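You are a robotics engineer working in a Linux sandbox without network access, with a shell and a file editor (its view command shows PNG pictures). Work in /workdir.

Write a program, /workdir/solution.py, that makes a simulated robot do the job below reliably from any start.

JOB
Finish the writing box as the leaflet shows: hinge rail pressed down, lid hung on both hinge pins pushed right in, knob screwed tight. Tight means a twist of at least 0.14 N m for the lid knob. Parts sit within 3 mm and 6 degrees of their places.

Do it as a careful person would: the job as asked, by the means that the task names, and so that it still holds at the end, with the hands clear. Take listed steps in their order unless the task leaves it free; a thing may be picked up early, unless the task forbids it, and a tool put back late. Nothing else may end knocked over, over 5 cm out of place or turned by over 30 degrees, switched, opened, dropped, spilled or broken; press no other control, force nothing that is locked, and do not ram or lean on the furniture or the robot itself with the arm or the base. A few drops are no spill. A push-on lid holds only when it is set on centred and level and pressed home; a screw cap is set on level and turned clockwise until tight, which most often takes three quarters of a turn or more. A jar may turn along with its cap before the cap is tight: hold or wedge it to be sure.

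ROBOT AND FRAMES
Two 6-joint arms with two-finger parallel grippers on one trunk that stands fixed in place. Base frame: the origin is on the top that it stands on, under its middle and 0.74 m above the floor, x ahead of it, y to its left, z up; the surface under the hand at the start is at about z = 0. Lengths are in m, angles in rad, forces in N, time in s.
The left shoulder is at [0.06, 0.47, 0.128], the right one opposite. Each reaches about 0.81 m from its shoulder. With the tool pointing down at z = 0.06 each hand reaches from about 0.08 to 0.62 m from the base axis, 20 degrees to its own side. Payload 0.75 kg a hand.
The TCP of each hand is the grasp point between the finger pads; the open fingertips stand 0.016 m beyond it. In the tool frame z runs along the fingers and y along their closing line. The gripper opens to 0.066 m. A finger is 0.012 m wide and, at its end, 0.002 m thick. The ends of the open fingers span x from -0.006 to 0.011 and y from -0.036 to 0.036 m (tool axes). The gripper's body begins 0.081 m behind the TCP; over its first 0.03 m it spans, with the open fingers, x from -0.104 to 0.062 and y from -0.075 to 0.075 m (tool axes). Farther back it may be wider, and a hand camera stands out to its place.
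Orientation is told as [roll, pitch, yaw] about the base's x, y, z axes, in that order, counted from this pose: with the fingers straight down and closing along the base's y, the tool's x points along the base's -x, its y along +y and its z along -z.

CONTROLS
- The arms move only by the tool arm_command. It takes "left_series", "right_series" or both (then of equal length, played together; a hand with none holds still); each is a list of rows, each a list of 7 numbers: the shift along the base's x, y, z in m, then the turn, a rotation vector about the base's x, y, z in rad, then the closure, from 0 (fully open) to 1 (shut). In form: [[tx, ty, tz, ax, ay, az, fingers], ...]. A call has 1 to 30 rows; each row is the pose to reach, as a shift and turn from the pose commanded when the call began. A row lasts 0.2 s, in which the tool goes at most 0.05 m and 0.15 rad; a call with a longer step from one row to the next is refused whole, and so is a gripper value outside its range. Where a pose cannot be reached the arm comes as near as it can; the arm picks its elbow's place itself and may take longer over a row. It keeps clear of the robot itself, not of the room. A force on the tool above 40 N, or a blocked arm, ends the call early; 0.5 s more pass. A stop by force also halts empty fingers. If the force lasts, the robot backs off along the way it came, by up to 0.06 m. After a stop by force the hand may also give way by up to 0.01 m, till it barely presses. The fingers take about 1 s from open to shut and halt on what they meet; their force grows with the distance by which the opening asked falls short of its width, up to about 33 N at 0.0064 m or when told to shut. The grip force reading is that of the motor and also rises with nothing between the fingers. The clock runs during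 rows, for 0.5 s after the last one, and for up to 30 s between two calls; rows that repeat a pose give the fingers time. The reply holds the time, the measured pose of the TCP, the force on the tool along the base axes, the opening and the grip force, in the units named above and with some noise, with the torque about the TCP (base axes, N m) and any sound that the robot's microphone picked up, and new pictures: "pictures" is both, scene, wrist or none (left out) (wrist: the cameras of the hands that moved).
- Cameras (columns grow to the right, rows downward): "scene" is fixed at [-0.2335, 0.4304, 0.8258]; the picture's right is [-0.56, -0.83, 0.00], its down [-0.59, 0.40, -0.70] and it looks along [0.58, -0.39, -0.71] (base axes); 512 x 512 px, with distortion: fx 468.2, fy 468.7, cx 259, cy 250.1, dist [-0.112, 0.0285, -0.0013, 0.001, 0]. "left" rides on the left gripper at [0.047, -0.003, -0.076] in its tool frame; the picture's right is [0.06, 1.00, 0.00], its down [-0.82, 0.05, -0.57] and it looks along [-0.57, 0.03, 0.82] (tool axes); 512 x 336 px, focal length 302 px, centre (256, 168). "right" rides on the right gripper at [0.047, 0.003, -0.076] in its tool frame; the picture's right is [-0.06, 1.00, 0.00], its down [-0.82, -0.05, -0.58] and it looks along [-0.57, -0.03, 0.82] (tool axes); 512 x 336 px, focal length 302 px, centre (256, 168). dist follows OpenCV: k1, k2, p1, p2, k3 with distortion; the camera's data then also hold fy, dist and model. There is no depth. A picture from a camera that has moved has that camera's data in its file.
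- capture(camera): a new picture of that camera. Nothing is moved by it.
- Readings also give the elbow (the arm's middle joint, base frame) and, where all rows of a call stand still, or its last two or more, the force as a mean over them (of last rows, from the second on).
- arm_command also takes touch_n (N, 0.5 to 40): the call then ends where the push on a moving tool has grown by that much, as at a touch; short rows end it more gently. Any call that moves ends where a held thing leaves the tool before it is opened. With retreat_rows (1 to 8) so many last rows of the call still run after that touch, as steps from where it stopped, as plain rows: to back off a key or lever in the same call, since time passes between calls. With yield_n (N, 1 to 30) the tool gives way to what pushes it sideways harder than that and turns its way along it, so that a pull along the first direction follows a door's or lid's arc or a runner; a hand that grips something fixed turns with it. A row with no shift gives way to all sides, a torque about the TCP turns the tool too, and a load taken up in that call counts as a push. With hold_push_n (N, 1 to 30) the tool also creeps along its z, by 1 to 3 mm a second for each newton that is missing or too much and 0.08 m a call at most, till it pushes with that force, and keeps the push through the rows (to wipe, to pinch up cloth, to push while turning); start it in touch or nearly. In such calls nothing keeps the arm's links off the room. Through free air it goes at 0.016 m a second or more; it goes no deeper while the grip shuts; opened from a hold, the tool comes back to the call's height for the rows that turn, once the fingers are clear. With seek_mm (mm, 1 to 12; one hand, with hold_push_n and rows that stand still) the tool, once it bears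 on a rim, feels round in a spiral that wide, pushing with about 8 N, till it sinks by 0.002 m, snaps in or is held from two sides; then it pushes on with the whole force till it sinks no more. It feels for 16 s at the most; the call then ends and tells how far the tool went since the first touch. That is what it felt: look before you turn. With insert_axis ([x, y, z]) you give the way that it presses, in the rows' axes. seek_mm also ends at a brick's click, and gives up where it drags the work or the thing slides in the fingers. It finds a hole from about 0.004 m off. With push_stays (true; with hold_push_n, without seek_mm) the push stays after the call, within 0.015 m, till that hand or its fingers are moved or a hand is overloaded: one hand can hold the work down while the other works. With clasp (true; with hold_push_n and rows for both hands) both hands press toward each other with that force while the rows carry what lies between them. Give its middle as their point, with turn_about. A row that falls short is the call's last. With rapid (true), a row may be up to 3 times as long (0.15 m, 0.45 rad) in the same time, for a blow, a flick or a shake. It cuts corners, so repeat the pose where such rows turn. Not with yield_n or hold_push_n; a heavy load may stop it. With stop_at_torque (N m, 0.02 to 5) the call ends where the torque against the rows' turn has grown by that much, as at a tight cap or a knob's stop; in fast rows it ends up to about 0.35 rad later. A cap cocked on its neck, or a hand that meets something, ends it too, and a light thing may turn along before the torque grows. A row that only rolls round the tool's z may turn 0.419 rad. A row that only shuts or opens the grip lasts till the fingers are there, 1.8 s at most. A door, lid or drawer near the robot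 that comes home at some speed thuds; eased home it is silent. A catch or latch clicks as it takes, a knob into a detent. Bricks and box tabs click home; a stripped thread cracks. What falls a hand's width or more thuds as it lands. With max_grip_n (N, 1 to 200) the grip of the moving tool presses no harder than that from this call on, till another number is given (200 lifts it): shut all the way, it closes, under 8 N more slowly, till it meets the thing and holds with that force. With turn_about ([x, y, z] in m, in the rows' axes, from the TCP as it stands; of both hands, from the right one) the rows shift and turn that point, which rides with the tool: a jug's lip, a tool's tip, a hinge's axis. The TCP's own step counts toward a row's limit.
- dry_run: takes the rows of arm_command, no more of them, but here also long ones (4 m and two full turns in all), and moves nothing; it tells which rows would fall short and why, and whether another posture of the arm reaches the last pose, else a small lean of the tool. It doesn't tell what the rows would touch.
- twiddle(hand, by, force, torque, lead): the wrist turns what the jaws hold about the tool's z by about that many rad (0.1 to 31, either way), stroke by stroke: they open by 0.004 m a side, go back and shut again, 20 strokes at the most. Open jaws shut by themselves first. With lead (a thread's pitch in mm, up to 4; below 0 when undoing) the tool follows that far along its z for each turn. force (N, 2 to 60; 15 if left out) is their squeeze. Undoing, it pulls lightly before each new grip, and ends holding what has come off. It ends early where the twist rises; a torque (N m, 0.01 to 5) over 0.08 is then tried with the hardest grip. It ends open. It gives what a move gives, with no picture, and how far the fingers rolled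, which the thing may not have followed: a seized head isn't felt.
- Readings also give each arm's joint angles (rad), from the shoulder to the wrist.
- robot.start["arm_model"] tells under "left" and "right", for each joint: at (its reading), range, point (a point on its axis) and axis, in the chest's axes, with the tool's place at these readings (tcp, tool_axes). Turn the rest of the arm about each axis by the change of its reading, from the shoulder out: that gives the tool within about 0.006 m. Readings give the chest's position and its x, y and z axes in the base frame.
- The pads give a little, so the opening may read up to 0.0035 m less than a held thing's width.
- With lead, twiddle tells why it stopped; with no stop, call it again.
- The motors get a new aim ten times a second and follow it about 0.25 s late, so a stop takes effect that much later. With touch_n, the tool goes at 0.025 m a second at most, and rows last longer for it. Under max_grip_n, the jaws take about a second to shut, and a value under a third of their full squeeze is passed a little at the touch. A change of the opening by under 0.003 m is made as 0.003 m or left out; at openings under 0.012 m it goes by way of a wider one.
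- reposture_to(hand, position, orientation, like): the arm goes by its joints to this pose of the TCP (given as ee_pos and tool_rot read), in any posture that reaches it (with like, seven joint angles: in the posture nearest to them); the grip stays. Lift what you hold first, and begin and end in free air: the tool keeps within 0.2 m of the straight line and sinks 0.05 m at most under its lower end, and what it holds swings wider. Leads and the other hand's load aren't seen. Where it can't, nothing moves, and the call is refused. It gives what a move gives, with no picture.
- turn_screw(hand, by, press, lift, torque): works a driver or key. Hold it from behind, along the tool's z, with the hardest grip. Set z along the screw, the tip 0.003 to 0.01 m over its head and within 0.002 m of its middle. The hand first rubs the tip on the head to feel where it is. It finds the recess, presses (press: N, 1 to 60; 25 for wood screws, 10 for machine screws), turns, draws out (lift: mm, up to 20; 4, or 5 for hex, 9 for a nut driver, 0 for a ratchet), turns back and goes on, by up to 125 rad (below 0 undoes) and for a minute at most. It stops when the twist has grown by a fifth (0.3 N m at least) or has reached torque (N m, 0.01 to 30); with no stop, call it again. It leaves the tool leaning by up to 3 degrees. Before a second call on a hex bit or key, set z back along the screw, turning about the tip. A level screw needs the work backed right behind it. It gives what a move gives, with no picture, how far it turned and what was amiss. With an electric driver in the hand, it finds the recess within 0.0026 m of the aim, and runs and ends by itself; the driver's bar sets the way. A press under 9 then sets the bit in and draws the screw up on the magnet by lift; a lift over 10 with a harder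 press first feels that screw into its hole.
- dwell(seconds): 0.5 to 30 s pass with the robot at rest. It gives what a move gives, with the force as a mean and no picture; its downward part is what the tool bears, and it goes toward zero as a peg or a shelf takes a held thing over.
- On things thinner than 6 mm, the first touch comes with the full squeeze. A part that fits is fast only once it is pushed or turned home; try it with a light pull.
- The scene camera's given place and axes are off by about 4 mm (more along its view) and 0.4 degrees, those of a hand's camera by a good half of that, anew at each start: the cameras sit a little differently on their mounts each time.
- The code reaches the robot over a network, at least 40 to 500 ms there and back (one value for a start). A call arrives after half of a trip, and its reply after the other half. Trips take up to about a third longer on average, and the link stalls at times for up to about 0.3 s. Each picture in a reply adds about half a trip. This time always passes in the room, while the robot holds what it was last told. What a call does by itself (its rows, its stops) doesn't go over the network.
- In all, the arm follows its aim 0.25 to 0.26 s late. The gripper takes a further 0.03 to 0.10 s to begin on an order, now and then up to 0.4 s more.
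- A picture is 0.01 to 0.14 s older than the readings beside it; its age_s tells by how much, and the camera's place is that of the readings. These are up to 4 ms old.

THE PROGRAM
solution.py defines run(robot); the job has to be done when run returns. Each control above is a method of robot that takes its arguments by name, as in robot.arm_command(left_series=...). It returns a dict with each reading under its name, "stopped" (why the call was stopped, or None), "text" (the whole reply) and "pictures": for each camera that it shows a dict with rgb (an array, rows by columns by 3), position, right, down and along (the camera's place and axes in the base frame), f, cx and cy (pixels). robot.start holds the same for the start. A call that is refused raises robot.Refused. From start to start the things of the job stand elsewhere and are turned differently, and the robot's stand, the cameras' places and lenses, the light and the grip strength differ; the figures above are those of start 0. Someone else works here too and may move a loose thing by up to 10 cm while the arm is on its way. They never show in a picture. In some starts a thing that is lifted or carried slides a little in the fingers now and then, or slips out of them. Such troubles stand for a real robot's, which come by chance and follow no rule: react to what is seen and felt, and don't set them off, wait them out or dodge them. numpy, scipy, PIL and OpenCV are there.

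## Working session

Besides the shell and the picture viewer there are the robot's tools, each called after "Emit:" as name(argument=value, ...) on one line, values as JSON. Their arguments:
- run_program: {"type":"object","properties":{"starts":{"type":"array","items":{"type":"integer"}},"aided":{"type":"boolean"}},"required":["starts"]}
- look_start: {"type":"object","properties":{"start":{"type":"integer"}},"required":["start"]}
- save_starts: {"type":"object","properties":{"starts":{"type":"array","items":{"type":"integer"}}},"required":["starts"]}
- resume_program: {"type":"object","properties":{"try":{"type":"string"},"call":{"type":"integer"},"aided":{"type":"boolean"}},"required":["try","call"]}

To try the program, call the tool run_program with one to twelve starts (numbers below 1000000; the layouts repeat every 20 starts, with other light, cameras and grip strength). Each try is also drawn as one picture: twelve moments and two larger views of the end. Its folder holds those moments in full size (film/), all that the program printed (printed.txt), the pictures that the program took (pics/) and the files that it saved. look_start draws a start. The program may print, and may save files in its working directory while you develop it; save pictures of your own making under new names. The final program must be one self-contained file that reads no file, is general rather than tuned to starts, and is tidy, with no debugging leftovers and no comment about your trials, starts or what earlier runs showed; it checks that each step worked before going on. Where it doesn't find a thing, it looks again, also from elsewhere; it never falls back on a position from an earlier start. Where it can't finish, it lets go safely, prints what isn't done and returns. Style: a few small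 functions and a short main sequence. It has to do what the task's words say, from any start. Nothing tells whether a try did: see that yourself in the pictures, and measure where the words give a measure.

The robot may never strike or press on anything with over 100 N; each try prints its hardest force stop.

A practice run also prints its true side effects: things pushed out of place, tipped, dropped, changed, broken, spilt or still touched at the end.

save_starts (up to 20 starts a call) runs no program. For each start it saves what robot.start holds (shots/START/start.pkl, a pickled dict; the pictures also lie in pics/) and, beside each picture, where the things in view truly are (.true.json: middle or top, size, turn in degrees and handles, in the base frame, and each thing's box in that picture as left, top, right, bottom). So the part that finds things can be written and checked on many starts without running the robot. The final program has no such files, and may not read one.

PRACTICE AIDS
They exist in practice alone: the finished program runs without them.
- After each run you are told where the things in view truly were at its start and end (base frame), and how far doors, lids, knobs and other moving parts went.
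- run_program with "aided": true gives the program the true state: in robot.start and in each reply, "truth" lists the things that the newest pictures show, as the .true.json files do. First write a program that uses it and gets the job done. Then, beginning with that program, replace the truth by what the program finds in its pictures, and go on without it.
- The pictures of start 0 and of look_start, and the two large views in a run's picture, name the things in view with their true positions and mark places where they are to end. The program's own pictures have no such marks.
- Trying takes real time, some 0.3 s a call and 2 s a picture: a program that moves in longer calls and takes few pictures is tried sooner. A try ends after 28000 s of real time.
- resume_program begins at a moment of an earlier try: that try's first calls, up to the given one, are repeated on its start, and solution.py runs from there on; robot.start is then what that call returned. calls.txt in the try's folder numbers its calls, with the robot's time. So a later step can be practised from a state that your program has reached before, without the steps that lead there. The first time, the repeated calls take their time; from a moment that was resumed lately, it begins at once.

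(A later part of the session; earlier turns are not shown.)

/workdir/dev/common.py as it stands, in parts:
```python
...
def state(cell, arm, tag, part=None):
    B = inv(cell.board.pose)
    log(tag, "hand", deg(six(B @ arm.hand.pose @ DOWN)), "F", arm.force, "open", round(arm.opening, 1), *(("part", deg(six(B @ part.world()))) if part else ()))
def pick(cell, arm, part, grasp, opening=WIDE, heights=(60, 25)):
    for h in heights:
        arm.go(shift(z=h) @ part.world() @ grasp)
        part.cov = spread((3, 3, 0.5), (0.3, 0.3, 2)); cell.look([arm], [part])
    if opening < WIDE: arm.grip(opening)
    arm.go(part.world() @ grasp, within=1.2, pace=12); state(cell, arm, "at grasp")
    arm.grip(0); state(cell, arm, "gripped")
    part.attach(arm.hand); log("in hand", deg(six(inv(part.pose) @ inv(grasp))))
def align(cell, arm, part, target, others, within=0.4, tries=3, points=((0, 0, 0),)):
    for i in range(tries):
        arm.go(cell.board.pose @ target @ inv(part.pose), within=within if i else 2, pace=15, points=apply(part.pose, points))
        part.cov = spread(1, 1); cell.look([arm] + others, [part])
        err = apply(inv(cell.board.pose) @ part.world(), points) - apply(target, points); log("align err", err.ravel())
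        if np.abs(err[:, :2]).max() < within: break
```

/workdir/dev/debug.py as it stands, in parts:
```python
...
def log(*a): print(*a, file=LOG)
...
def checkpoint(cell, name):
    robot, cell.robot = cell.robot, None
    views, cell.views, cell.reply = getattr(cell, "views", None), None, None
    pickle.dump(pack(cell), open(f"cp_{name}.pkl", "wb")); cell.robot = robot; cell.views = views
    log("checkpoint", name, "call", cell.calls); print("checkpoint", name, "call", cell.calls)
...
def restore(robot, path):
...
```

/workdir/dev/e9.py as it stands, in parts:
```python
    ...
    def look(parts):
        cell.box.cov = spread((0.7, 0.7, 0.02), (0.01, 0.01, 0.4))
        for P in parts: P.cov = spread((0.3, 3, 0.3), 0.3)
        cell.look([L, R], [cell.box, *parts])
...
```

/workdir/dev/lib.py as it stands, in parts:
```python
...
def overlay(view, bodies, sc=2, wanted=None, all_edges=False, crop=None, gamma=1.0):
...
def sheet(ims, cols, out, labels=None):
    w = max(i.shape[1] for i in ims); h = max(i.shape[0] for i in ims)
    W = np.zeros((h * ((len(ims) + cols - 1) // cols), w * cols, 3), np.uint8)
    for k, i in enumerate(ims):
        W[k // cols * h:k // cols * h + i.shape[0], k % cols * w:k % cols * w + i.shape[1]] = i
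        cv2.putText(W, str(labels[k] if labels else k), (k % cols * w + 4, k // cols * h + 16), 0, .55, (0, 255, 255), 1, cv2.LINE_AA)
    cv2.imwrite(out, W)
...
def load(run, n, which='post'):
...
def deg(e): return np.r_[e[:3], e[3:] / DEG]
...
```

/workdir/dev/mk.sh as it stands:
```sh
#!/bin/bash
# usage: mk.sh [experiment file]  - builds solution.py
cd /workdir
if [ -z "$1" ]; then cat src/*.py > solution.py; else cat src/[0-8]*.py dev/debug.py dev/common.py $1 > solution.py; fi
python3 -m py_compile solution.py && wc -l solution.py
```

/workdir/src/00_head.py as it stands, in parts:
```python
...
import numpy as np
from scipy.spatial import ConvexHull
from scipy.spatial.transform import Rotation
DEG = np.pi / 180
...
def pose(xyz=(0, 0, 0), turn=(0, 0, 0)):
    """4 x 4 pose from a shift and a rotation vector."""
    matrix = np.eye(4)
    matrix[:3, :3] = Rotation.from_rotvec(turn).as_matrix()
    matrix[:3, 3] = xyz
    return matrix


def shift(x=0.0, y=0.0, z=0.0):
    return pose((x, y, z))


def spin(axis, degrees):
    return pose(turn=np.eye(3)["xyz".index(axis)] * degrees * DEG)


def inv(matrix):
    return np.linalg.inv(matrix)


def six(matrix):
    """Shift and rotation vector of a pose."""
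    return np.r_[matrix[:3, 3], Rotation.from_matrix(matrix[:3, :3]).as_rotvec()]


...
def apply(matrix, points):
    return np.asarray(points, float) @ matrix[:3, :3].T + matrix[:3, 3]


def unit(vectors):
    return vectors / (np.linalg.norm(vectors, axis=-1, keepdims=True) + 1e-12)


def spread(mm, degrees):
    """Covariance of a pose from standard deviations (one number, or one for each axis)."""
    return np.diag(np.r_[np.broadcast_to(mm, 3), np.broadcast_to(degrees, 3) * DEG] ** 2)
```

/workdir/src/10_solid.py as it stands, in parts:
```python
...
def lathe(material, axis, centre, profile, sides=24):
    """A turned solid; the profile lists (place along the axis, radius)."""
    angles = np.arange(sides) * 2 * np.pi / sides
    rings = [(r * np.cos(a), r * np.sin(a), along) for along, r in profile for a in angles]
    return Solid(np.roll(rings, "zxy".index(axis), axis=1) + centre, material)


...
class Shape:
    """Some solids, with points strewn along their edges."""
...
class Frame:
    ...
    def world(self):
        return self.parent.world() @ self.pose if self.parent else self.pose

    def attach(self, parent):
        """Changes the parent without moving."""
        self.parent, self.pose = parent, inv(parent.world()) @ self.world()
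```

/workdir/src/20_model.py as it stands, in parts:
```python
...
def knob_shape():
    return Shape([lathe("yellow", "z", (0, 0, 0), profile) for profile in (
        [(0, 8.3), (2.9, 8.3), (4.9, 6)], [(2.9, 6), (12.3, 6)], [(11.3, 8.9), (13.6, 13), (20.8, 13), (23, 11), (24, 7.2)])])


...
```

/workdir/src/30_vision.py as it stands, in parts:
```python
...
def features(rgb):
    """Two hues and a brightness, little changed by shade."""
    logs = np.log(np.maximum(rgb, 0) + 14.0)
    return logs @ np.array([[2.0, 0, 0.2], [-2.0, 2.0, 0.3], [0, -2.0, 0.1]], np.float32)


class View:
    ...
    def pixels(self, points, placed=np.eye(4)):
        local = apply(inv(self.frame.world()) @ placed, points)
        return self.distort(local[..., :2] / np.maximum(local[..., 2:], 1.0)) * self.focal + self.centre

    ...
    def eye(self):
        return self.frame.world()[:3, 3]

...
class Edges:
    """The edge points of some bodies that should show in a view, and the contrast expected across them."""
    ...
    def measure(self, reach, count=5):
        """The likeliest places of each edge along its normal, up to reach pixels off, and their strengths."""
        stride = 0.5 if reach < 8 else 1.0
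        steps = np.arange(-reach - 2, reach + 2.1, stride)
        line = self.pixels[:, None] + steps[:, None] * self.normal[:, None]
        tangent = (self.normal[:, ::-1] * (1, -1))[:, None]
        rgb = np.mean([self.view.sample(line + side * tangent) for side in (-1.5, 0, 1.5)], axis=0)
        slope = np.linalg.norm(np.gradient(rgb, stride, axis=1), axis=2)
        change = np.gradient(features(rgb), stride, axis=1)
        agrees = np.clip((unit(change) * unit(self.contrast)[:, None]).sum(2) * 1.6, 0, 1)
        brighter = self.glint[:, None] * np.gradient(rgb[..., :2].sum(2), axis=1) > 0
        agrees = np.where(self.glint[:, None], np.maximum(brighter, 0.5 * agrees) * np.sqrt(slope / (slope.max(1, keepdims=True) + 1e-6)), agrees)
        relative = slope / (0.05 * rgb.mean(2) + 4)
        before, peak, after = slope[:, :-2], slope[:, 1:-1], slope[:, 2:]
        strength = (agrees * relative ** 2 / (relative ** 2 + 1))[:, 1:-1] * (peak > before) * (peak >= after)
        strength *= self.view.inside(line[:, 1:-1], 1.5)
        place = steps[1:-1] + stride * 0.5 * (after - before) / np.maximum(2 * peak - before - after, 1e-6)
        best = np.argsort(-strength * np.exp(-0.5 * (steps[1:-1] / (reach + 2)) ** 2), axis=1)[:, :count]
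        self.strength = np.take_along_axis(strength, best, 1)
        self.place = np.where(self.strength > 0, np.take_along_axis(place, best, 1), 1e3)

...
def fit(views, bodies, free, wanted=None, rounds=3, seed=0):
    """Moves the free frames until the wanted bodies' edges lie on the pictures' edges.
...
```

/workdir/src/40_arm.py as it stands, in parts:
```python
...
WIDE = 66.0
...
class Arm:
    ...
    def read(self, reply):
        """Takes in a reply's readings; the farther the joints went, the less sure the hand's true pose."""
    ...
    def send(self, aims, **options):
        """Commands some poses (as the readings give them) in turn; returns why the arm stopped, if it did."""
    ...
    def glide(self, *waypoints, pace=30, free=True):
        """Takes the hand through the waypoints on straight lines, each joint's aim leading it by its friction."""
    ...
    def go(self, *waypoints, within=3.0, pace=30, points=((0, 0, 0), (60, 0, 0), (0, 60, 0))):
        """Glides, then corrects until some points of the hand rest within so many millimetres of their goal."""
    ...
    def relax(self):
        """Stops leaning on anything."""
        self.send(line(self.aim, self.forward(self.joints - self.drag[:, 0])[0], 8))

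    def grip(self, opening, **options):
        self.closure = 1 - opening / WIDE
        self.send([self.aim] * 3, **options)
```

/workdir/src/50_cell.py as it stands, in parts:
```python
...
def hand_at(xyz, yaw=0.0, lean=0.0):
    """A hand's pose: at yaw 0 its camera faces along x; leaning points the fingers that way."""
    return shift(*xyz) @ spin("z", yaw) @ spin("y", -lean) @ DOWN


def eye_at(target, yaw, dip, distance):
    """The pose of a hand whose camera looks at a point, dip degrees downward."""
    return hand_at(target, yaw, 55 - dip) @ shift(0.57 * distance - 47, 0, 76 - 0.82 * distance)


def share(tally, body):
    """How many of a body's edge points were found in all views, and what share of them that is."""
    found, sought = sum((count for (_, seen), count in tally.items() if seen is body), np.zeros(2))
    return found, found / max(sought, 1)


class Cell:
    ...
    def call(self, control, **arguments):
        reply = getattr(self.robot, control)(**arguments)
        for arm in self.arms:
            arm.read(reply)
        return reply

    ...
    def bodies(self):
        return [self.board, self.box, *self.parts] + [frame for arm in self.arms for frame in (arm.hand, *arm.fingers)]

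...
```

View /workdir/pics/o.png

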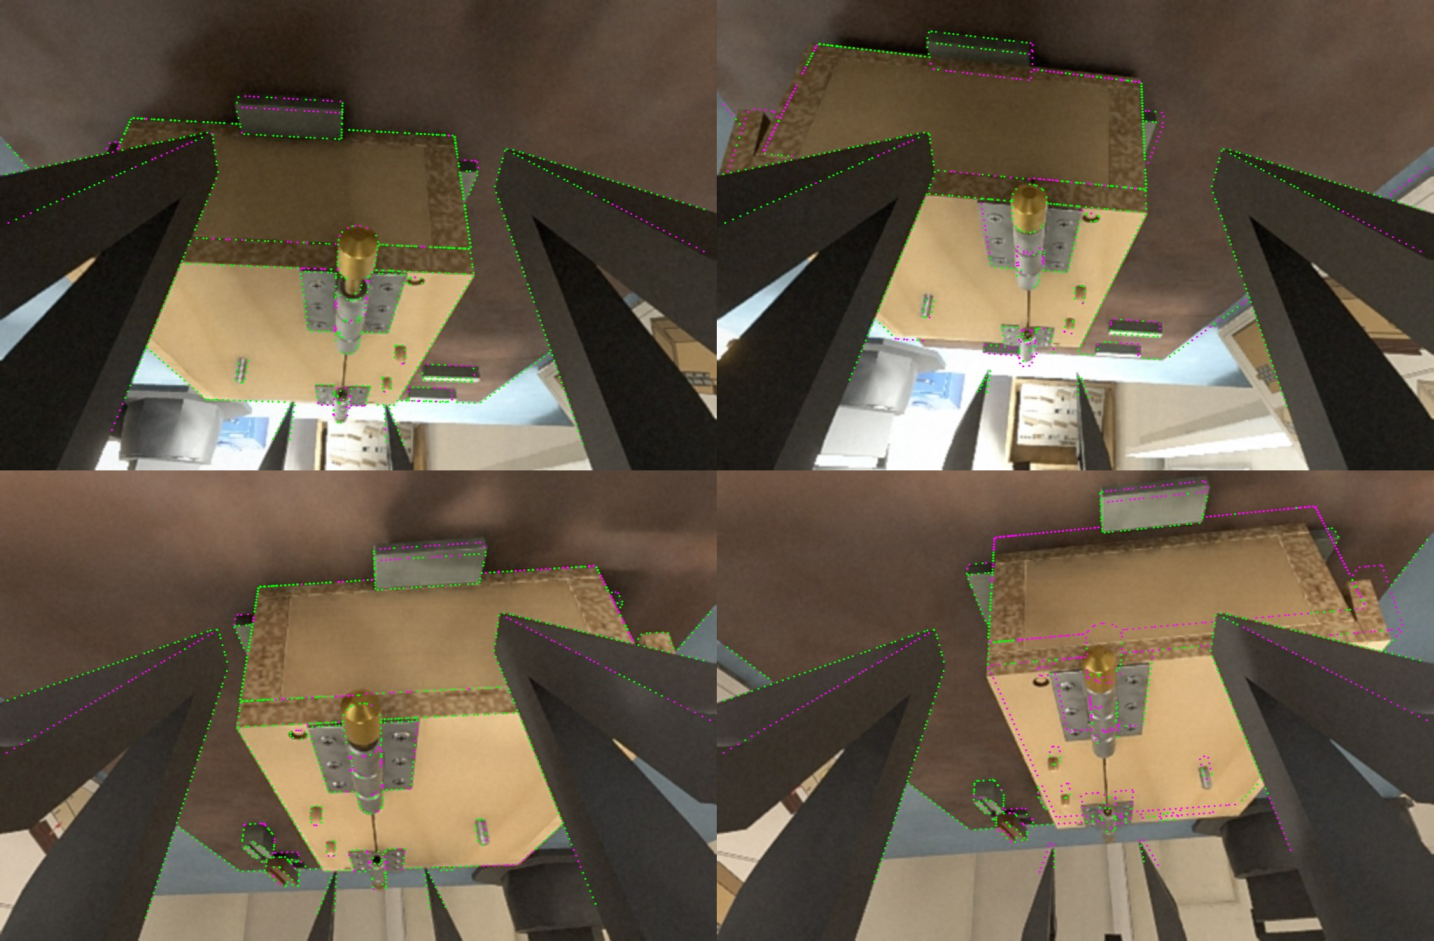

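```bash
cd /workdir; cat > dev/e10.py <<'E'
def run(robot):
    cell = restore(robot, "/workdir/runs/023_start1/cp_before.pkl"); B = cell.board.pose; L, R = cell.arms
    KNOCK = np.array([-5.5, 0, 5.3])
    def at(P, gap): return P.world() @ hand_at((0, 14.6 + gap, 0), -90, 22) @ shift(*-KNOCK)
    for P, k in zip(cell.pins, (1, -1)): P.pose = shift(-21.8, 94.7 * k, 79.5) @ spin("z", 90 - 90 * k)
    for arm, P in zip(cell.arms, cell.pins):
        for gap in (6, 2, 0, -2, -4):
            arm.glide(at(P, gap), pace=3, free=False); log(gap, arm.side, "point", apply(inv(B) @ arm.hand.pose, KNOCK), "F", arm.force)
        arm.go(shift(z=20) @ at(P, 20)); arm.grip(WIDE)
    P = cell.knob
    R.go(cell.box.world() @ eye_at((-71, 0, 85), 70, 20, 270), pace=45); cell.look([R])
    L.go(shift(z=70) @ L.hand.pose)
    P.pose = shift(*P.pose[:3, 3]) @ spin("z", -50)
    pick(cell, L, P, hand_at((0, 0, 22)), 44)
    L.glide(shift(z=100) @ L.hand.pose, pace=15); state(cell, L, "lifted")
    seat = cell.box.pose @ shift(-71.2, 0, 74) @ spin("z", -70); ends = ((0, 0, 0), (0, 0, 24))
    align(cell, L, P, shift(z=35) @ seat, [R], 2, 1, ends)
    align(cell, L, P, shift(z=14) @ seat, [R], 0.4, 4, ends)
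    checkpoint(cell, "k")
    for z in (10, 8, 6, 4):
        T = B @ shift(z=z) @ seat @ inv(P.pose)
        L.glide(T, pace=3, free=False); state(cell, L, f"z {z}", P)
        if L.hand.pose[2, 3] - T[2, 3] > 2: break
    P.cov = spread(1, 1); cell.look([L, R], [P])
    checkpoint(cell, "k2")
    for i in range(3):
        r = cell.call("twiddle", hand="left", by=31, force=15, torque=0.2, lead=0.7); state(cell, L, "twiddled", P); print(r["text"][:400])
        P.attach(cell.box); P.cov = spread((1, 1, 4), 2); cell.look([L, R], [P])
        if "twist" in r["text"]: break
E
dev/mk.sh dev/e10.py
```

```text
853 solution.py
```

Emit:
resume_program(try="023_start1", call=292, aided=true)

```text
start 1: the program ran to its end; ended at 856 s after 86 calls; force stops 0; side effects: none; picture: runs/024_start1/film.png
truly, at the start (base frame, m): box partition middle [0.255, 0.3, 0.039], turned -90.0 degrees; box lid middle [0.274, -0.24, 0.037], turned -90.0 degrees; pen rest middle [0.41, 0.312, 0.031], turned -90.0 degrees; hinge pin middle [0.35, 0.209, 0.033], turned 0.0 degrees; hinge pin middle [0.41, 0.199, 0.033], turned 180.0 degrees; hinge rail middle [0.402, -0.24, 0.037], turned -90.0 degrees; lid knob middle [0.273, 0.261, 0.027], turned -175.0 degrees
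truly, at the end (base frame, m): box lid middle [0.254, 0.01, 0.067], turned -90.0 degrees; pen rest middle [0.41, 0.312, 0.031], turned -90.0 degrees; hinge pin middle [0.299, 0.087, 0.08], turned 2.0 degrees; hinge pin middle [0.299, -0.068, 0.079], turned 179.0 degrees; hinge rail middle [0.315, 0.01, 0.075], turned -90.0 degrees; lid knob middle [0.249, 0.01, 0.086], turned 16.0 degrees; plywood writing box middle [0.275, 0.01, 0.044], turned -90.0 degrees; hinged box board middle [0.32, 0.01, 0.018], turned -90.0 degrees; writing box leaflet middle [0.608, -0.032, 0.133], turned -90.0 degrees
checkpoint k call 366
checkpoint k2 call 369
clock: 729.8
left_ee_pos: [0.2517, 0.0152, 0.1107]
left_tool_rot: [-0.007, 0.0, 2.306]
left_ft_force: [1.6, -1.7, -0.3]
left_mean force: [1.12, -2.18, -0.39]
left_wrist_torque: [-0.04, 0.02, 0.0]
left_opening: 0.0587
left_grasp_force: 0.1
left_joint angles: [1.175, 0.51, 0.0, 1.232, -0.007, 1.401, -2.801]
left_elbow: [0.136, 0.2869, 0.361]
right_ee_pos: [0.1894, -0.1477, 0.1465]
right_tool_rot: [-
clock: 798.1
left_ee_pos: [0.2508, 0.0151, 0.1015]
left_tool_rot: [0.003, 0.007, 2.526]
left_ft_force: [0.2, -1.3, -0.3]
left_mean force: [0.31, -1.01, -0.72]
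left_wrist_torque: [-0.03, -0.07, -0.01]
left_opening: 0.0388
left_grasp_force: 0.0
left_joint angles: [1.175, 0.508, 0.0, 1.265, -0.002, 1.36, -2.583]
left_elbow: [0.1361, 0.2881, 0.3612]
right_ee_pos: [0.1894, -0.1477, 0.1464]
right_tool_r
clock: 854.9
left_ee_pos: [0.2501, 0.0155, 0.0978]
left_tool_rot: [-0.004, 0.012, -1.154]
left_ft_force: [-1.2, 2.9, -0.8]
left_mean force: [-1.53, 3.19, -1.09]
left_wrist_torque: [-0.09, -0.01, -0.02]
left_opening: 0.0588
left_grasp_force: 0.0
left_joint angles: [1.173, 0.522, 0.0, 1.253, 0.003, 1.379, 0.017]
left_elbow: [0.1382, 0.2841, 0.3581]
right_ee_pos: [0.1894, -0.1477, 0.1464]
right_tool_
```

```bash
cd /workdir; grep -v "left moved\|right moved\|^look" runs/024_start1/log.txt | cut -c1-320
```

```text
6 left point [-20.36 115.02  79.69] F [-0.4  1.3 -0.8]
2 left point [-20.09 111.1   80.14] F [-0.8  0.7 -0.7]
0 left point [-18.87 110.01  79.33] F [-0.2  2.6 -1.2]
-2 left point [-18.36 110.02  78.71] F [-0.5  2.8 -0.4]
-4 left point [-17.57 109.52  78.06] F [-2.3  4.4 -1.3]
6 right point [ -21.12 -114.77   79.56] F [0.9 2.1 0.8]
2 right point [ -22.05 -112.46   79.43] F [-2.3 -1.4 -0.9]
0 right point [ -20.22 -109.96   78.81] F [ 0.6 -0.2 -0.5]
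-2 right point [ -20.06 -109.91   78.6 ] F [-0.1 -2.4 -1.3]
-4 right point [ -18.51 -109.41   77.63] F [-1.  -5.1 -0.2]
    knob moved [-0.28 -1.13 -0.1   0.01 -0.   -0.36] sd [0.18 0.14 0.43 0.3  0.3  1.78] at [-48.05 250.49  14.9    0.01  -0.01 -50.36]
    knob moved [-0.89  1.16 -0.17  0.02  0.02 -0.06] sd [0.18 0.12 0.31 0.3  0.3  1.68] at [-47.72 251.92  14.73   0.04   0.   -50.42]
at grasp hand [-46.97 249.24  38.48  -0.06  -0.51 -50.74] F [ 2.3 -8.3  6.9] open 43.4
gripped hand [-44.64 254.58  37.36   0.18  -0.29 -49.37] F [ 4.07 -4.49  5.04] open 24.3
in hand [-0.02  4.17  0.63  0.24 -0.19  1.05]
lifted hand [-44.37 262.18 131.32   0.97   1.17 -47.35] F [0.4 0.4 0.6] open 24.3
    knob moved [ 0.39  4.12 -3.94 -0.06  0.7   0.3 ] sd [0.13 0.16 0.12 0.54 0.41 0.85] at [-66.58  -0.17 103.89   0.47   0.97 -69.39]
align err [ 4.18 -0.08 -5.15  4.39 -0.45 -5.16]
    knob moved [ 0.08  0.31 -0.22  0.91 -0.1   0.17] sd [0.12 0.15 0.12 0.51 0.39 0.84] at [-70.53   0.4   86.19   0.77  -0.51 -69.91]
align err [ 0.22  0.49 -1.85 -0.12  0.36 -1.85]
    knob moved [-0.06  0.01 -2.06  0.11  0.19  0.36] sd [0.12 0.16 0.12 0.52 0.39 0.86] at [-71.35   0.32  84.71   0.26   0.22 -69.69]
align err [-0.6   0.41 -3.33 -0.59  0.28 -3.33]
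    knob moved [ 0.16 -0.01 -0.17 -0.04 -0.23 -0.1 ] sd [0.13 0.16 0.12 0.55 0.42 0.87] at [-70.36  -0.26  87.18  -0.13  -0.17 -70.2 ]
align err [ 0.4  -0.16 -0.86  0.37 -0.08 -0.86]
checkpoint k call 366
z 10 hand [-71.01   1.35 115.28  -1.    -0.25 -69.87] F [-0.4  1.5  0.3] open 24.3 part [-70.78   0.46  86.26   0.06  -0.01 -70.2 ]
    knob moved [-0.02  0.04  0.1   0.11 -0.13  0.23] sd [0.13 0.16 0.11 0.53 0.4  0.86] at [-70.41  -0.24  86.54  -0.13  -0.37 -69.98]
checkpoint k2 call 369
   text call 370 fingers rolled: 13.998
   text call 370 strokes: 6
twiddled hand [-70.28   0.94 111.46  -0.51   1.55 132.96] F [ 1.12 -2.18 -0.39] open 58.7 part [-70.91   0.49  82.54  -0.84   2.79 132.84]
    knob moved [ 0.11  0.29 -8.67  0.32  1.44 -0.14] sd [0.2  0.25 0.17 0.77 0.74 1.39] at [-71.24   0.03  73.87  -2.34   3.89 132.69]
   text call 373 fingers rolled: 7.173
   text call 373 strokes: 7
twiddled hand [-70.75   1.09 102.64  -0.91   2.91 146.24] F [ 0.31 -1.01 -0.72] open 38.8 part [-71.24   0.03  73.87  -2.34   3.89 132.69]
    knob moved [ 0.32 -0.19 -0.83  1.54 -1.25  0.84] sd [0.22 0.26 0.17 0.75 0.77 1.36] at [-71.31   0.33  73.02  -0.09   5.07 133.45]
   STOP call 376 the twist at the wrist rose to the torque asked for
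   text call 376 fingers rolled: 6.65
   text call 376 strokes: 5
   text call 376 stopped: the twist at the wrist rose to the torque asked for
twiddled hand [-70.06   1.45  98.82  -2.3    0.61 -63.86] F [-1.53  3.19 -1.09] open 58.8 part [-71.31   0.33  73.02  -0.09   5.07 133.45]
    knob moved [-1.66  0.77 -0.03 -0.06  1.72 -0.41] sd [0.22 0.24 0.12 0.78 0.69 1.29] at [-70.72  -1.4   73.09  -2.14   5.85 133.06]
```

```bash
cd /workdir; ls runs/024_start1/*.jpg | tr '\n' ' '; cat > dev/t12.py <<'E'
exec(open('/workdir/dev/lib.py').read())
ims=[]
for n in (57,58,60,61,62,63,64,65):
    cell,views,free=load(24,n); P=cell.knob
    for v in views[-1:]:
        c=np.clip(v.pixels([(0,0,10)],P.world())[0],55,(457,281)); w=55 if n==57 else 42
        ims.append(overlay(v,cell.bodies(),170/w,[P,cell.lid],crop=(c[0]-w,c[1]-w,c[0]+w,c[1]+w)))
sheet(ims,4,'pics/o.png',(57,58,60,61,62,63,64,65))
E
python3 dev/t12.py
```

```text
runs/024_start1/L055.jpg runs/024_start1/L056.jpg runs/024_start1/L057.jpg runs/024_start1/L058.jpg runs/024_start1/L059.jpg runs/024_start1/L060.jpg runs/024_start1/L061.jpg runs/024_start1/L062.jpg runs/024_start1/L063.jpg runs/024_start1/L064.jpg runs/024_start1/L065.jpg 
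```

View /workdir/pics/o.png

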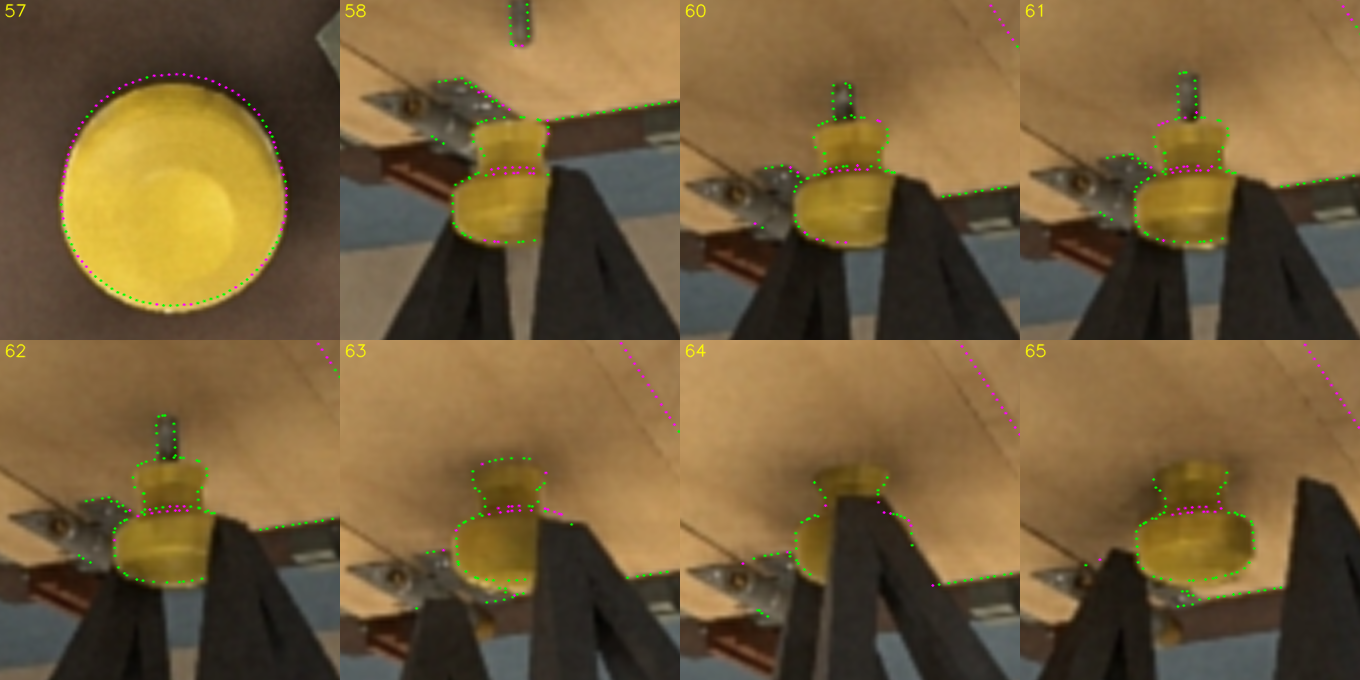

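```bash
cd /workdir; cat > dev/t13.py <<'E'
exec(open('/workdir/dev/lib.py').read())
from scipy.optimize import least_squares
def knob(g):
    rb,hb,hn,rn,h1,r1,h2,R,h3,h4,r4,H,rt=g
    return Shape([lathe("yellow", "z", (0, 0, 0), p) for p in ([(0, rb), (hb, rb), (hn, rn)], [(hb, rn), (h1+1, rn)], [(h1, r1), (h2, R), (h3, R), (h4, r4), (H, rt)])],0.7)
g0=np.array([8.3,2.9,4.9,6,11.3,8.9,13.6,13,20.8,23,11,24,7.2])
prof=[(0,8.3),(2.9,8.3),(4.9,6),(11.3,6),(11.3,8.9),(13.6,13),(20.8,13),(23,11),(24,7.2)]
ims=[]
for n,vi in ((58,1),(62,1),(65,1),(65,0),(56,0),(57,0)):
    cell,views,free=load(24,n); P=cell.knob; v=views[vi]
    if n==65: P.pose=cell.lid.pose@shift(-49.4,0,9)
    im=cv2.resize(np.clip(v.rgb[...,::-1]*1.2,0,255).astype(np.uint8),None,fx=1,fy=1)
    c=v.pixels([(0,0,12)],P.world())[0]; d=np.linalg.norm(v.eye()-P.world()[:3,3]); w=20*302/d; sc=220/w
    M=np.array([[sc,0,220-sc*c[0]],[0,sc,220-sc*c[1]]]); im=cv2.warpAffine(im,M,(440,440),flags=cv2.INTER_CUBIC)
    P.shape=knob(g0); e=Edges(v,cell.bodies(),[P],12/sc)
    for p in e.pixels: cv2.circle(im,tuple(int(x) for x in M@[*p,1]),1,(255,0,255),-1)
    ims.append(im[::-1,::-1].copy()); print(n,d,deg(six(P.pose)))
sheet(ims,3,'pics/o.png')
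E
python3 dev/t13.py
```

```text
58 270.0583227856292 [  -0.4    -0.08   26.57    1.18 -179.1    -0.46]
62 274.0641553142784 [  -0.53    0.28   28.93    0.16 -179.37    1.24]
65 277.6125081811329 [-70.47  -0.67  74.15   0.01   0.09   0.14]
65 110.36084571798906 [-70.47  -0.67  74.15   0.01   0.09   0.14]
56 162.7323340139483 [-48.05 250.49  14.9    0.01  -0.01 -50.36]
57 129.15603727409933 [-47.72 251.92  14.73   0.04   0.   -50.42]
```

View /workdir/pics/o.png

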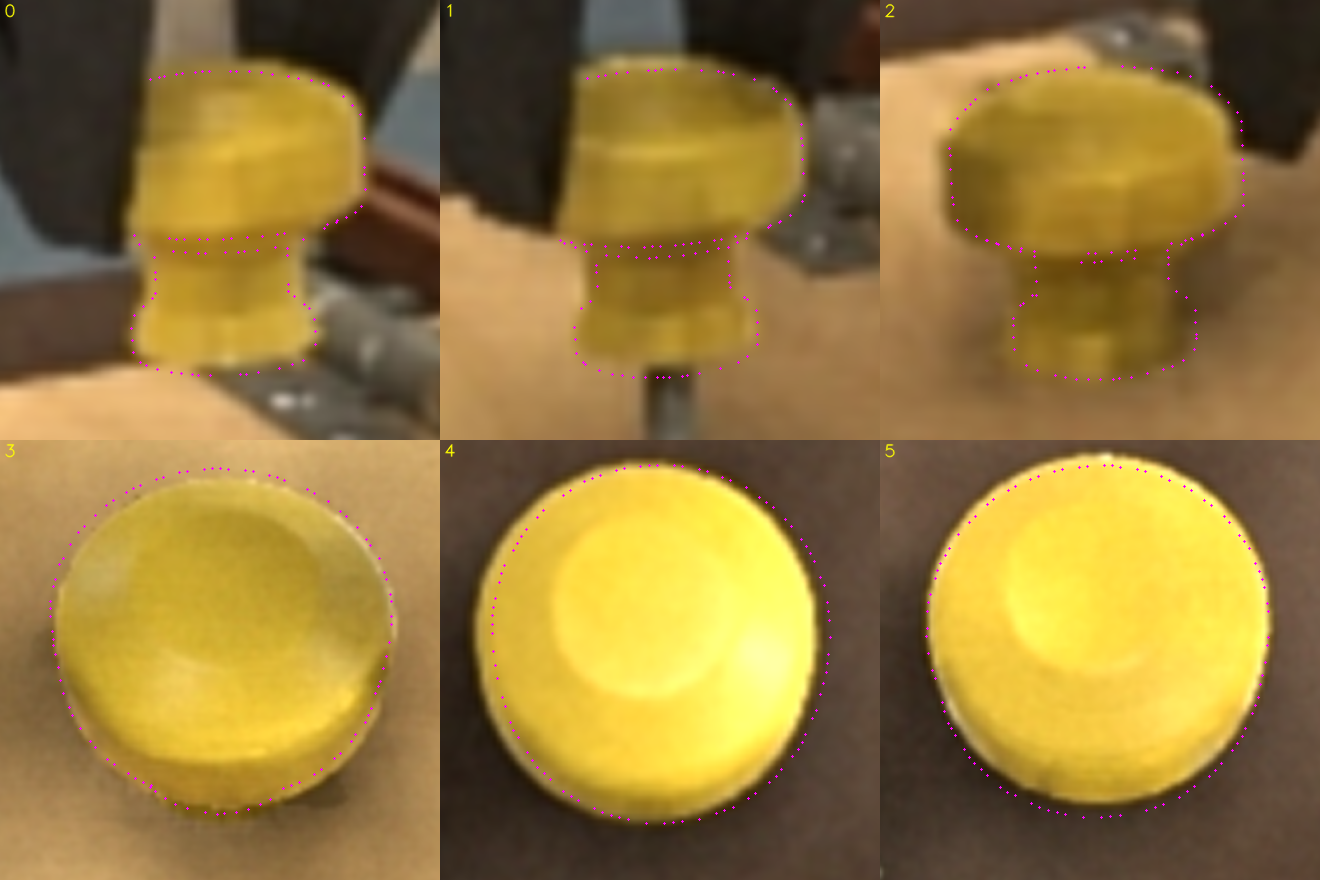

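```bash
cd /workdir; cat > dev/t14.py <<'E'
exec(open('/workdir/dev/lib.py').read())
cell,views,free=load(24,57); P=cell.knob; v=views[0]
e=Edges(v,cell.bodies(),[P],10); e.measure(7)
for i in range(len(e.pixels)): print(e.pixels[i].round(),e.normal[i],e.place[i,:2],e.strength[i,:2],e.weight[i].round(2))
cell,views,free=load(24,57,'prior'); P=cell.knob; print(deg(six(P.pose)))
for r in (3,4,6):
    cell,views,free=load(24,57,'prior'); P=cell.knob
    t=fit(views,cell.bodies(),free,[cell.board,cell.box,*cell.parts],r); print(r,deg(six(P.pose)),share(t,P))
E
python3 dev/t14.py
```

```text
[249. 134.] [ 0.39 -0.92] [-0.09  7.57] [0.74 0.25] 0.38
[253. 135.] [-0.16  0.99] [ 0.15 -7.07] [0.68 0.19] 0.38
[224. 106.] [-0.99  0.14] [0.08 8.08] [0.14 0.06] 0.38
[227. 114.] [ 0.91 -0.4 ] [-0.79  4.88] [0.59 0.18] 0.38
[225.  97.] [0.99 0.14] [ 1.85 -0.03] [0.66 0.21] 0.38
[225.  93.] [-0.98 -0.2 ] [-1.91  1.88] [0.83 0.77] 0.38
[266. 136.] [-0.07 -1.  ] [8.06 4.46] [0.25 0.11] 0.38
[295. 114.] [0.96 0.28] [-1.34  2.31] [0.83 0.73] 0.38
[279. 131.] [0.51 0.86] [0.13 1.71] [0.81 0.3 ] 0.38
[270. 135.] [0.29 0.96] [ 0.15 -7.95] [0.74 0.25] 0.38
[250.  63.] [-0.34 -0.94] [-2.74  4.45] [0.58 0.15] 0.38
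[241.  67.] [-0.57 -0.82] [-0.2   7.27] [0.82 0.24] 0.38
[277.  66.] [-0.44  0.9 ] [-8.18  2.49] [0.12 0.04] 0.38
[285.  71.] [-0.67  0.74] [0.1 3.9] [0.74 0.69] 0.38
[259.  62.] [0.08 1.  ] [-3.85 -7.91] [0.37 0.26] 0.38
[266.  62.] [ 0.19 -0.98] [1.02 8.57] [0.35 0.24] 0.38
[235.  72.] [0.77 0.63] [4.37 7.01] [0.59 0.6 ] 0.38
[240. 131.] [-0.6  0.8] [ 0.21 -6.2 ] [0.81 0.07] 0.38
[289. 123.] [-0.7  -0.72] [-0.99  6.36] [0.09 0.08] 0.38
[290. 121.] [0.86 0.52] [0.85 6.42] [0.16 0.07] 0.38
[297. 101.] [-1. -0.] [-1.85 -4.66] [0.74 0.28] 0.38
[290.  78.] [ 0.85 -0.53] [-3.54  0.4 ] [0.82 0.7 ] 0.38
[293.  84.] [ 0.96 -0.29] [-2.65 -5.11] [0.95 0.78] 0.38
[297.  96.] [-0.96  0.27] [-1.29  4.44] [0.81 0.22] 0.38
[-48.05 250.49  14.9    0.01  -0.01 -50.36]
3 [-47.6  251.24  13.93  -0.03   0.03 -50.72] (np.float64(32.32069023586543), np.float64(0.41974922384240815))
4 [-47.64 251.22  13.89   0.02   0.03 -49.35] (np.float64(34.092570333496504), np.float64(0.44276065368177275))
6 [-47.59 251.    13.87  -0.     0.03 -50.16] (np.float64(35.15824416197429), np.float64(0.4566005735321336))
```

```bash
cd /workdir; python3 - <<'E'
s=open('src/30_vision.py').read()
a=s.index("        change = np.gradient(features(rgb), stride, axis=1)"); b=s.index("        relative = slope / (0.05")
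s=s[:a]+'''        colour, near = features(rgb), int(2.5 / stride)
        padded = np.pad(colour, ((0, 0), (near, near), (0, 0)), "edge")
        agrees = np.max([(unit(change) * unit(self.contrast)[:, None]).sum(2) * 1.6
                         for change in (np.gradient(colour, axis=1), padded[:, 2 * near:] - padded[:, :-2 * near])], axis=0)
        brighter = self.glint[:, None] * np.gradient(rgb[..., :2].sum(2), axis=1) > 0
        agrees = np.maximum(agrees.clip(0, 1), brighter) * slope / (maximum_filter1d(slope, 2 * near + 1) + 1e-6)
'''+s[b:]
open('src/30_vision.py','w').write(s)
s=open('src/00_head.py').read()
s=s.replace("from scipy.spatial import ConvexHull","from scipy.ndimage import maximum_filter1d\nfrom scipy.spatial import ConvexHull")
open('src/00_head.py','w').write(s)
s=open('src/20_model.py').read()
s=s.replace("[(0, 8.3), (2.9, 8.3), (4.9, 6)], [(2.9, 6), (12.3, 6)]","[(0, 8.2), (2.7, 8.2), (4.7, 6.7)], [(2.9, 6.7), (12.3, 6.7)]")
open('src/20_model.py','w').write(s)
E
cat > dev/t15.py <<'E'
exec(open('/workdir/dev/lib.py').read())
def again(run,n,part=None):
    cell,views,free=load(run,n,'prior')
    t=fit(views,cell.bodies(),free,[cell.board,cell.box,*cell.parts]); post=load(run,n)[2]
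    print(run,n,' | '.join(f"{f.name} {deg(six(inv(g.pose)@f.pose)) if 'hand' in f.name else deg(six(f.pose))}" for f,g in zip(free,post) if 'hand' not in f.name or f is free[0]), ' '.join(f"{b.name[-5:]}:{share(t,b)[1]:.2f}" for b in [cell.board,cell.box]+[f for f in free if 'hand' not in f.name]))
for n in range(56,66): again(24,n)
for n in (34,35,36): again(20,n)
for n in range(39,53): again(22,n)
for n in (53,54): again(23,n)
E
python3 dev/t15.py | cut -c1-230
```

```text
24 56 left hand [-0.04 -0.1   0.48 -0.16 -0.06 -0.  ] | knob [-47.1  251.29  14.67   0.03   0.   -49.79] board:0.92 box:0.86 knob:1.00
24 57 left hand [-0.01 -0.03 -0.01 -0.04  0.02 -0.01] | knob [-47.09 251.16  14.6   -0.     0.02 -50.85] board:0.94 box:0.88 knob:1.00
24 58 left hand [-0.34 -0.04 -0.    0.02  0.05 -0.08] | knob [  -0.11   -0.15   26.29    1.37 -178.89   -0.97] board:0.91 box:0.90 knob:0.87
24 59 left hand [-0.52 -0.16 -0.12  0.    0.1  -0.16] | knob [  -0.25    0.     26.3     0.84 -179.28   -0.14] board:0.90 box:0.91 knob:0.95
24 60 left hand [-0.47 -0.16 -0.01 -0.03  0.07 -0.13] | knob [  -0.26   -0.03   28.51    1.04 -179.05   -0.17] board:0.91 box:0.93 knob:0.95
24 61 left hand [-0.59 -0.15 -0.07  0.    0.1  -0.16] | knob [  -0.22    0.02   28.43    0.73 -179.21    0.05] board:0.91 box:0.92 knob:0.92
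24 62 left hand [-0.35 -0.11 -0.01 -0.02  0.04 -0.09] | knob [  -0.27    0.08   28.61    0.38 -179.04    0.17] board:0.91 box:0.92 knob:0.95
24 63 left hand [-0.04 -0.03  0.16  0.03 -0.07  0.03] | knob [-71.14  -0.27  75.07  -0.91   3.43 132.9 ] board:0.92 box:0.89 knob:0.91
24 64 left hand [-0.41 -0.18  0.41  0.26 -0.21  0.42] | knob [-71.23   1.    73.79   1.3    2.51 132.78] board:0.88 box:0.87 knob:0.97
24 65 left hand [-0.35 -0.09 -0.09  0.01  0.09 -0.08] | knob [-71.51  -1.05  73.62   1.63   2.28 133.57] board:0.94 box:0.92 knob:0.90
20 34 left hand [ 0.17  0.11  0.27 -0.   -0.03  0.1 ] | left pin [  -4.33    0.12   13.63 -112.05 -111.38   27.65] board:0.92 box:0.88 t pin:0.98
20 35 left hand [ 0.07 -0.11  0.24 -0.04 -0.01 -0.02] | left pin [  -4.38    0.09   13.78 -112.09 -111.38   27.54] board:0.87 box:0.85 t pin:0.96
20 36 left hand [ 0.27  0.17  0.09  0.04 -0.05  0.06] | left pin [  -4.44    0.09   13.89 -111.96 -111.44   27.56] board:0.88 box:0.84 t pin:0.94
22 39 left hand [ 0.18  0.1  -0.17  0.03  0.01  0.01] | right pin [ 90.41 172.74  33.21   0.     0.   179.91] board:0.84 box:0.70 t pin:0.78
22 40 left hand [ 0.01  0.12 -0.01  0.1  -0.01 -0.03] | right pin [  90.62  171.28   33.33   -0.01    0.06 -179.85] board:0.97 box:0.72 t pin:0.98
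22 41 left hand [ 0.21  0.11 -0.06  0.01 -0.01 -0.24] | right pin [   8.51   -0.08   10.72  118.63 -119.5   -16.1 ] board:0.91 box:0.97 t pin:0.94
22 42 left hand [-0.04 -0.05  0.   -0.03  0.01  0.02] | right pin [   8.57   -0.03   10.54  118.81 -118.72  -16.72] board:0.88 box:0.97 t pin:0.93
22 43 left hand [-0.03 -0.03  0.02 -0.03  0.01 -0.02] | right pin [   8.59   -0.06   10.31  119.03 -118.75  -16.44] board:0.88 box:0.97 t pin:0.97
22 44 left hand [-0.   -0.01 -0.02 -0.01  0.01 -0.01] | right pin [ -21.66  -10.89   78.93   -0.62   -2.16 -176.81] board:0.95 box:0.96 t pin:0.87
22 45 left hand [ 0.12 -0.08 -0.36  0.01  0.02 -0.01] board:0.88 box:0.85
22 46 right hand [ 0.1  -0.04 -0.02 -0.01 -0.01 -0.01] | right pin [-21.93  -8.89  78.79   0.16   2.89 179.74] board:0.95 box:0.00 t pin:0.90
22 47 right hand [ 0.15  0.05 -0.12  0.01 -0.01 -0.02] | right pin [ -21.73  -10.8    78.49   -0.19   -3.05 -179.62] board:0.89 box:0.00 t pin:0.98
22 48 right hand [ 0.07 -0.07  0.27 -0.02 -0.05  0.02] | right pin [  -0.61    0.03   14.9  -113.32 -112.41   25.94] board:0.89 box:0.90 t pin:0.99
22 49 left hand [-0.12 -0.02  0.09 -0.    0.02  0.01] board:0.99 box:0.00
22 50 right hand [ 0.23 -0.04  0.6  -0.02 -0.18  0.07] | right pin [  -1.18   -0.03   15.37 -112.95 -112.81   25.71] board:0.92 box:0.89 t pin:0.89
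22 51 right hand [ 0.07 -0.16  0.56 -0.05 -0.14 -0.01] | right pin [  -0.27   -0.04   14.32 -112.96 -113.13   25.53] board:0.93 box:0.89 t pin:0.90
22 52 left hand [-0.1  -0.07 -0.06 -0.04  0.03 -0.03] | right pin [-19.54 -96.41  77.96  -0.41  -0.54 179.87] board:0.89 box:0.91 t pin:0.78
23 53 left hand [ 0.31  0.02 -0.05  0.01 -0.01  0.  ] | box [ 0.5   0.02  0.02  0.    0.   -0.09] | left pin [-21.52 106.83  79.17  -0.02  -0.01  -0.16] | right pin [ -21.8   -99.57   79.2     0.      0.06 -180.  ] board:0.84 box:
23 54 left hand [ 0.35 -0.02 -0.07 -0.01 -0.03 -0.04] | box [ 0.45  0.03  0.03  0.    0.01 -0.09] | left pin [-21.47 106.91  79.21   0.02   0.    -0.24] | right pin [-21.63 -99.79  79.24   0.01  -0.05 179.98] board:0.76 box:0.94 b
```

```bash
cd /workdir; cat > dev/e11.py <<'E'
def tips(xyz, yaw, lean):
    return shift(z=5 * abs(np.sin(lean * DEG))) @ hand_at(xyz, yaw, lean) @ shift(-3.1, 0, -15.6)
def run(robot):
    cell = restore(robot, "/workdir/runs/024_start1/cp_k.pkl"); B = cell.board.pose; L, R = cell.arms
    P = cell.knob; P.cov = spread(1, 1); cell.look([L, R], [P])
    seat = cell.box.pose @ shift(-71.2, 0, 74) @ spin("z", -70)
    for z in (9, 6, 4, 2, 0, -2):
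        T = B @ shift(z=z) @ seat @ inv(P.pose)
        L.glide(T, pace=3, free=False); state(cell, L, f"z {z}", P)
    P.cov = spread(1, 1); cell.look([L, R], [P])
    L.relax(); L.grip(44); P.attach(cell.box); L.go(P.world() @ hand_at((0, 0, 22)), within=0.7, pace=5)
    for i in range(4):
        r = cell.call("twiddle", hand="left", by=31, force=15, torque=0.2, lead=0.7); state(cell, L, "twiddled", P); log(r["clock"], L.joints)
        P.cov = spread((1, 1, 2), 1); cell.look([L, R], [P])
        if r["stopped"]: break
    L.aim = L.reading; L.closure = 0
    L.go(shift(z=70) @ L.hand.pose)
    checkpoint(cell, "k_done")
    P = cell.rest
    L.go(B @ hand_at((0, 200, 170), -90, 10), pace=45)
    R.go(cell.box.world() @ eye_at((2, 0, 80), 55, 22, 270), pace=45); cell.look([R])
    pick(cell, L, P, tips((0, 0, 1.5), -90, 20), 40)
    L.glide(shift(z=90) @ L.hand.pose, pace=15); state(cell, L, "lifted")
    seat = cell.rail.pose @ shift(23.4, 0, 9); seat = cell.box.pose @ seat; ends = ((0, -26, 0), (0, 26, 0))
    align(cell, L, P, shift(z=35) @ seat, [R], 2, 1, ends)
    align(cell, L, P, shift(z=10) @ seat, [R], 0.4, 4, ends)
    for z in (6, 4, 2, 0, -2, -4, -6, -8, -10):
        T = B @ shift(z=z) @ seat @ inv(P.pose)
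        L.glide(T, pace=3, free=False); state(cell, L, f"z {z}", P)
        if "heard" in cell.reply["text"]: break
    P.cov = spread(1, 1); cell.look([L, R], [P])
    L.relax(); L.grip(40); P.attach(cell.box); L.go(shift(z=50) @ L.hand.pose); L.grip(WIDE)
    P.cov = spread(1, 1); cell.look([L, R], [P])
    checkpoint(cell, "all")
    K = cell.knob; K.pose = cell.lid.pose @ shift(-49.4, 0, 9) @ spin("z", -70)
    L.go(K.world() @ hand_at((0, 0, 70))); cell.look([L]); L.go(K.world() @ hand_at((0, 0, 22)), within=0.7); L.grip(0)
    for i in range(40):
        L.send([L.aim @ spin("z", 2.5)] * 3); r = cell.reply
        log(i, "j6", round(L.joints[5] / DEG, 1), "torque", r["left_wrist_torque"])
        if "heard" in r["text"]: break
    L.grip(WIDE)
E
dev/mk.sh dev/e11.py
```

```text
868 solution.py
```

Emit:
resume_program(try="024_start1", call=366, aided=true)

```text
start 1: the program ran to its end; ended at 1055 s after 133 calls; force stops 0; side effects: none; picture: runs/025_start1/film.png
truly, at the start (base frame, m): box partition middle [0.255, 0.3, 0.039], turned -90.0 degrees; box lid middle [0.274, -0.24, 0.037], turned -90.0 degrees; pen rest middle [0.41, 0.312, 0.031], turned -90.0 degrees; hinge pin middle [0.35, 0.209, 0.033], turned 0.0 degrees; hinge pin middle [0.41, 0.199, 0.033], turned 180.0 degrees; hinge rail middle [0.402, -0.24, 0.037], turned -90.0 degrees; lid knob middle [0.273, 0.261, 0.027], turned -175.0 degrees
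truly, at the end (base frame, m): box lid middle [0.253, 0.01, 0.067], turned -91.0 degrees; pen rest middle [0.322, 0.01, 0.082], turned -90.0 degrees; hinge pin middle [0.299, 0.09, 0.079], turned 180.0 degrees; hinge pin middle [0.298, -0.067, 0.079], turned 0.0 degrees; hinge rail middle [0.314, 0.01, 0.075], turned -90.0 degrees; lid knob middle [0.249, 0.011, 0.086], turned 107.0 degrees; plywood writing box middle [0.275, 0.01, 0.044], turned -90.0 degrees; hinged box board middle [0.32, 0.01, 0.018], turned -90.0 degrees; writing box leaflet middle [0.608, -0.032, 0.133], turned -90.0 degrees
checkpoint k_done call 393
checkpoint all call 451
```

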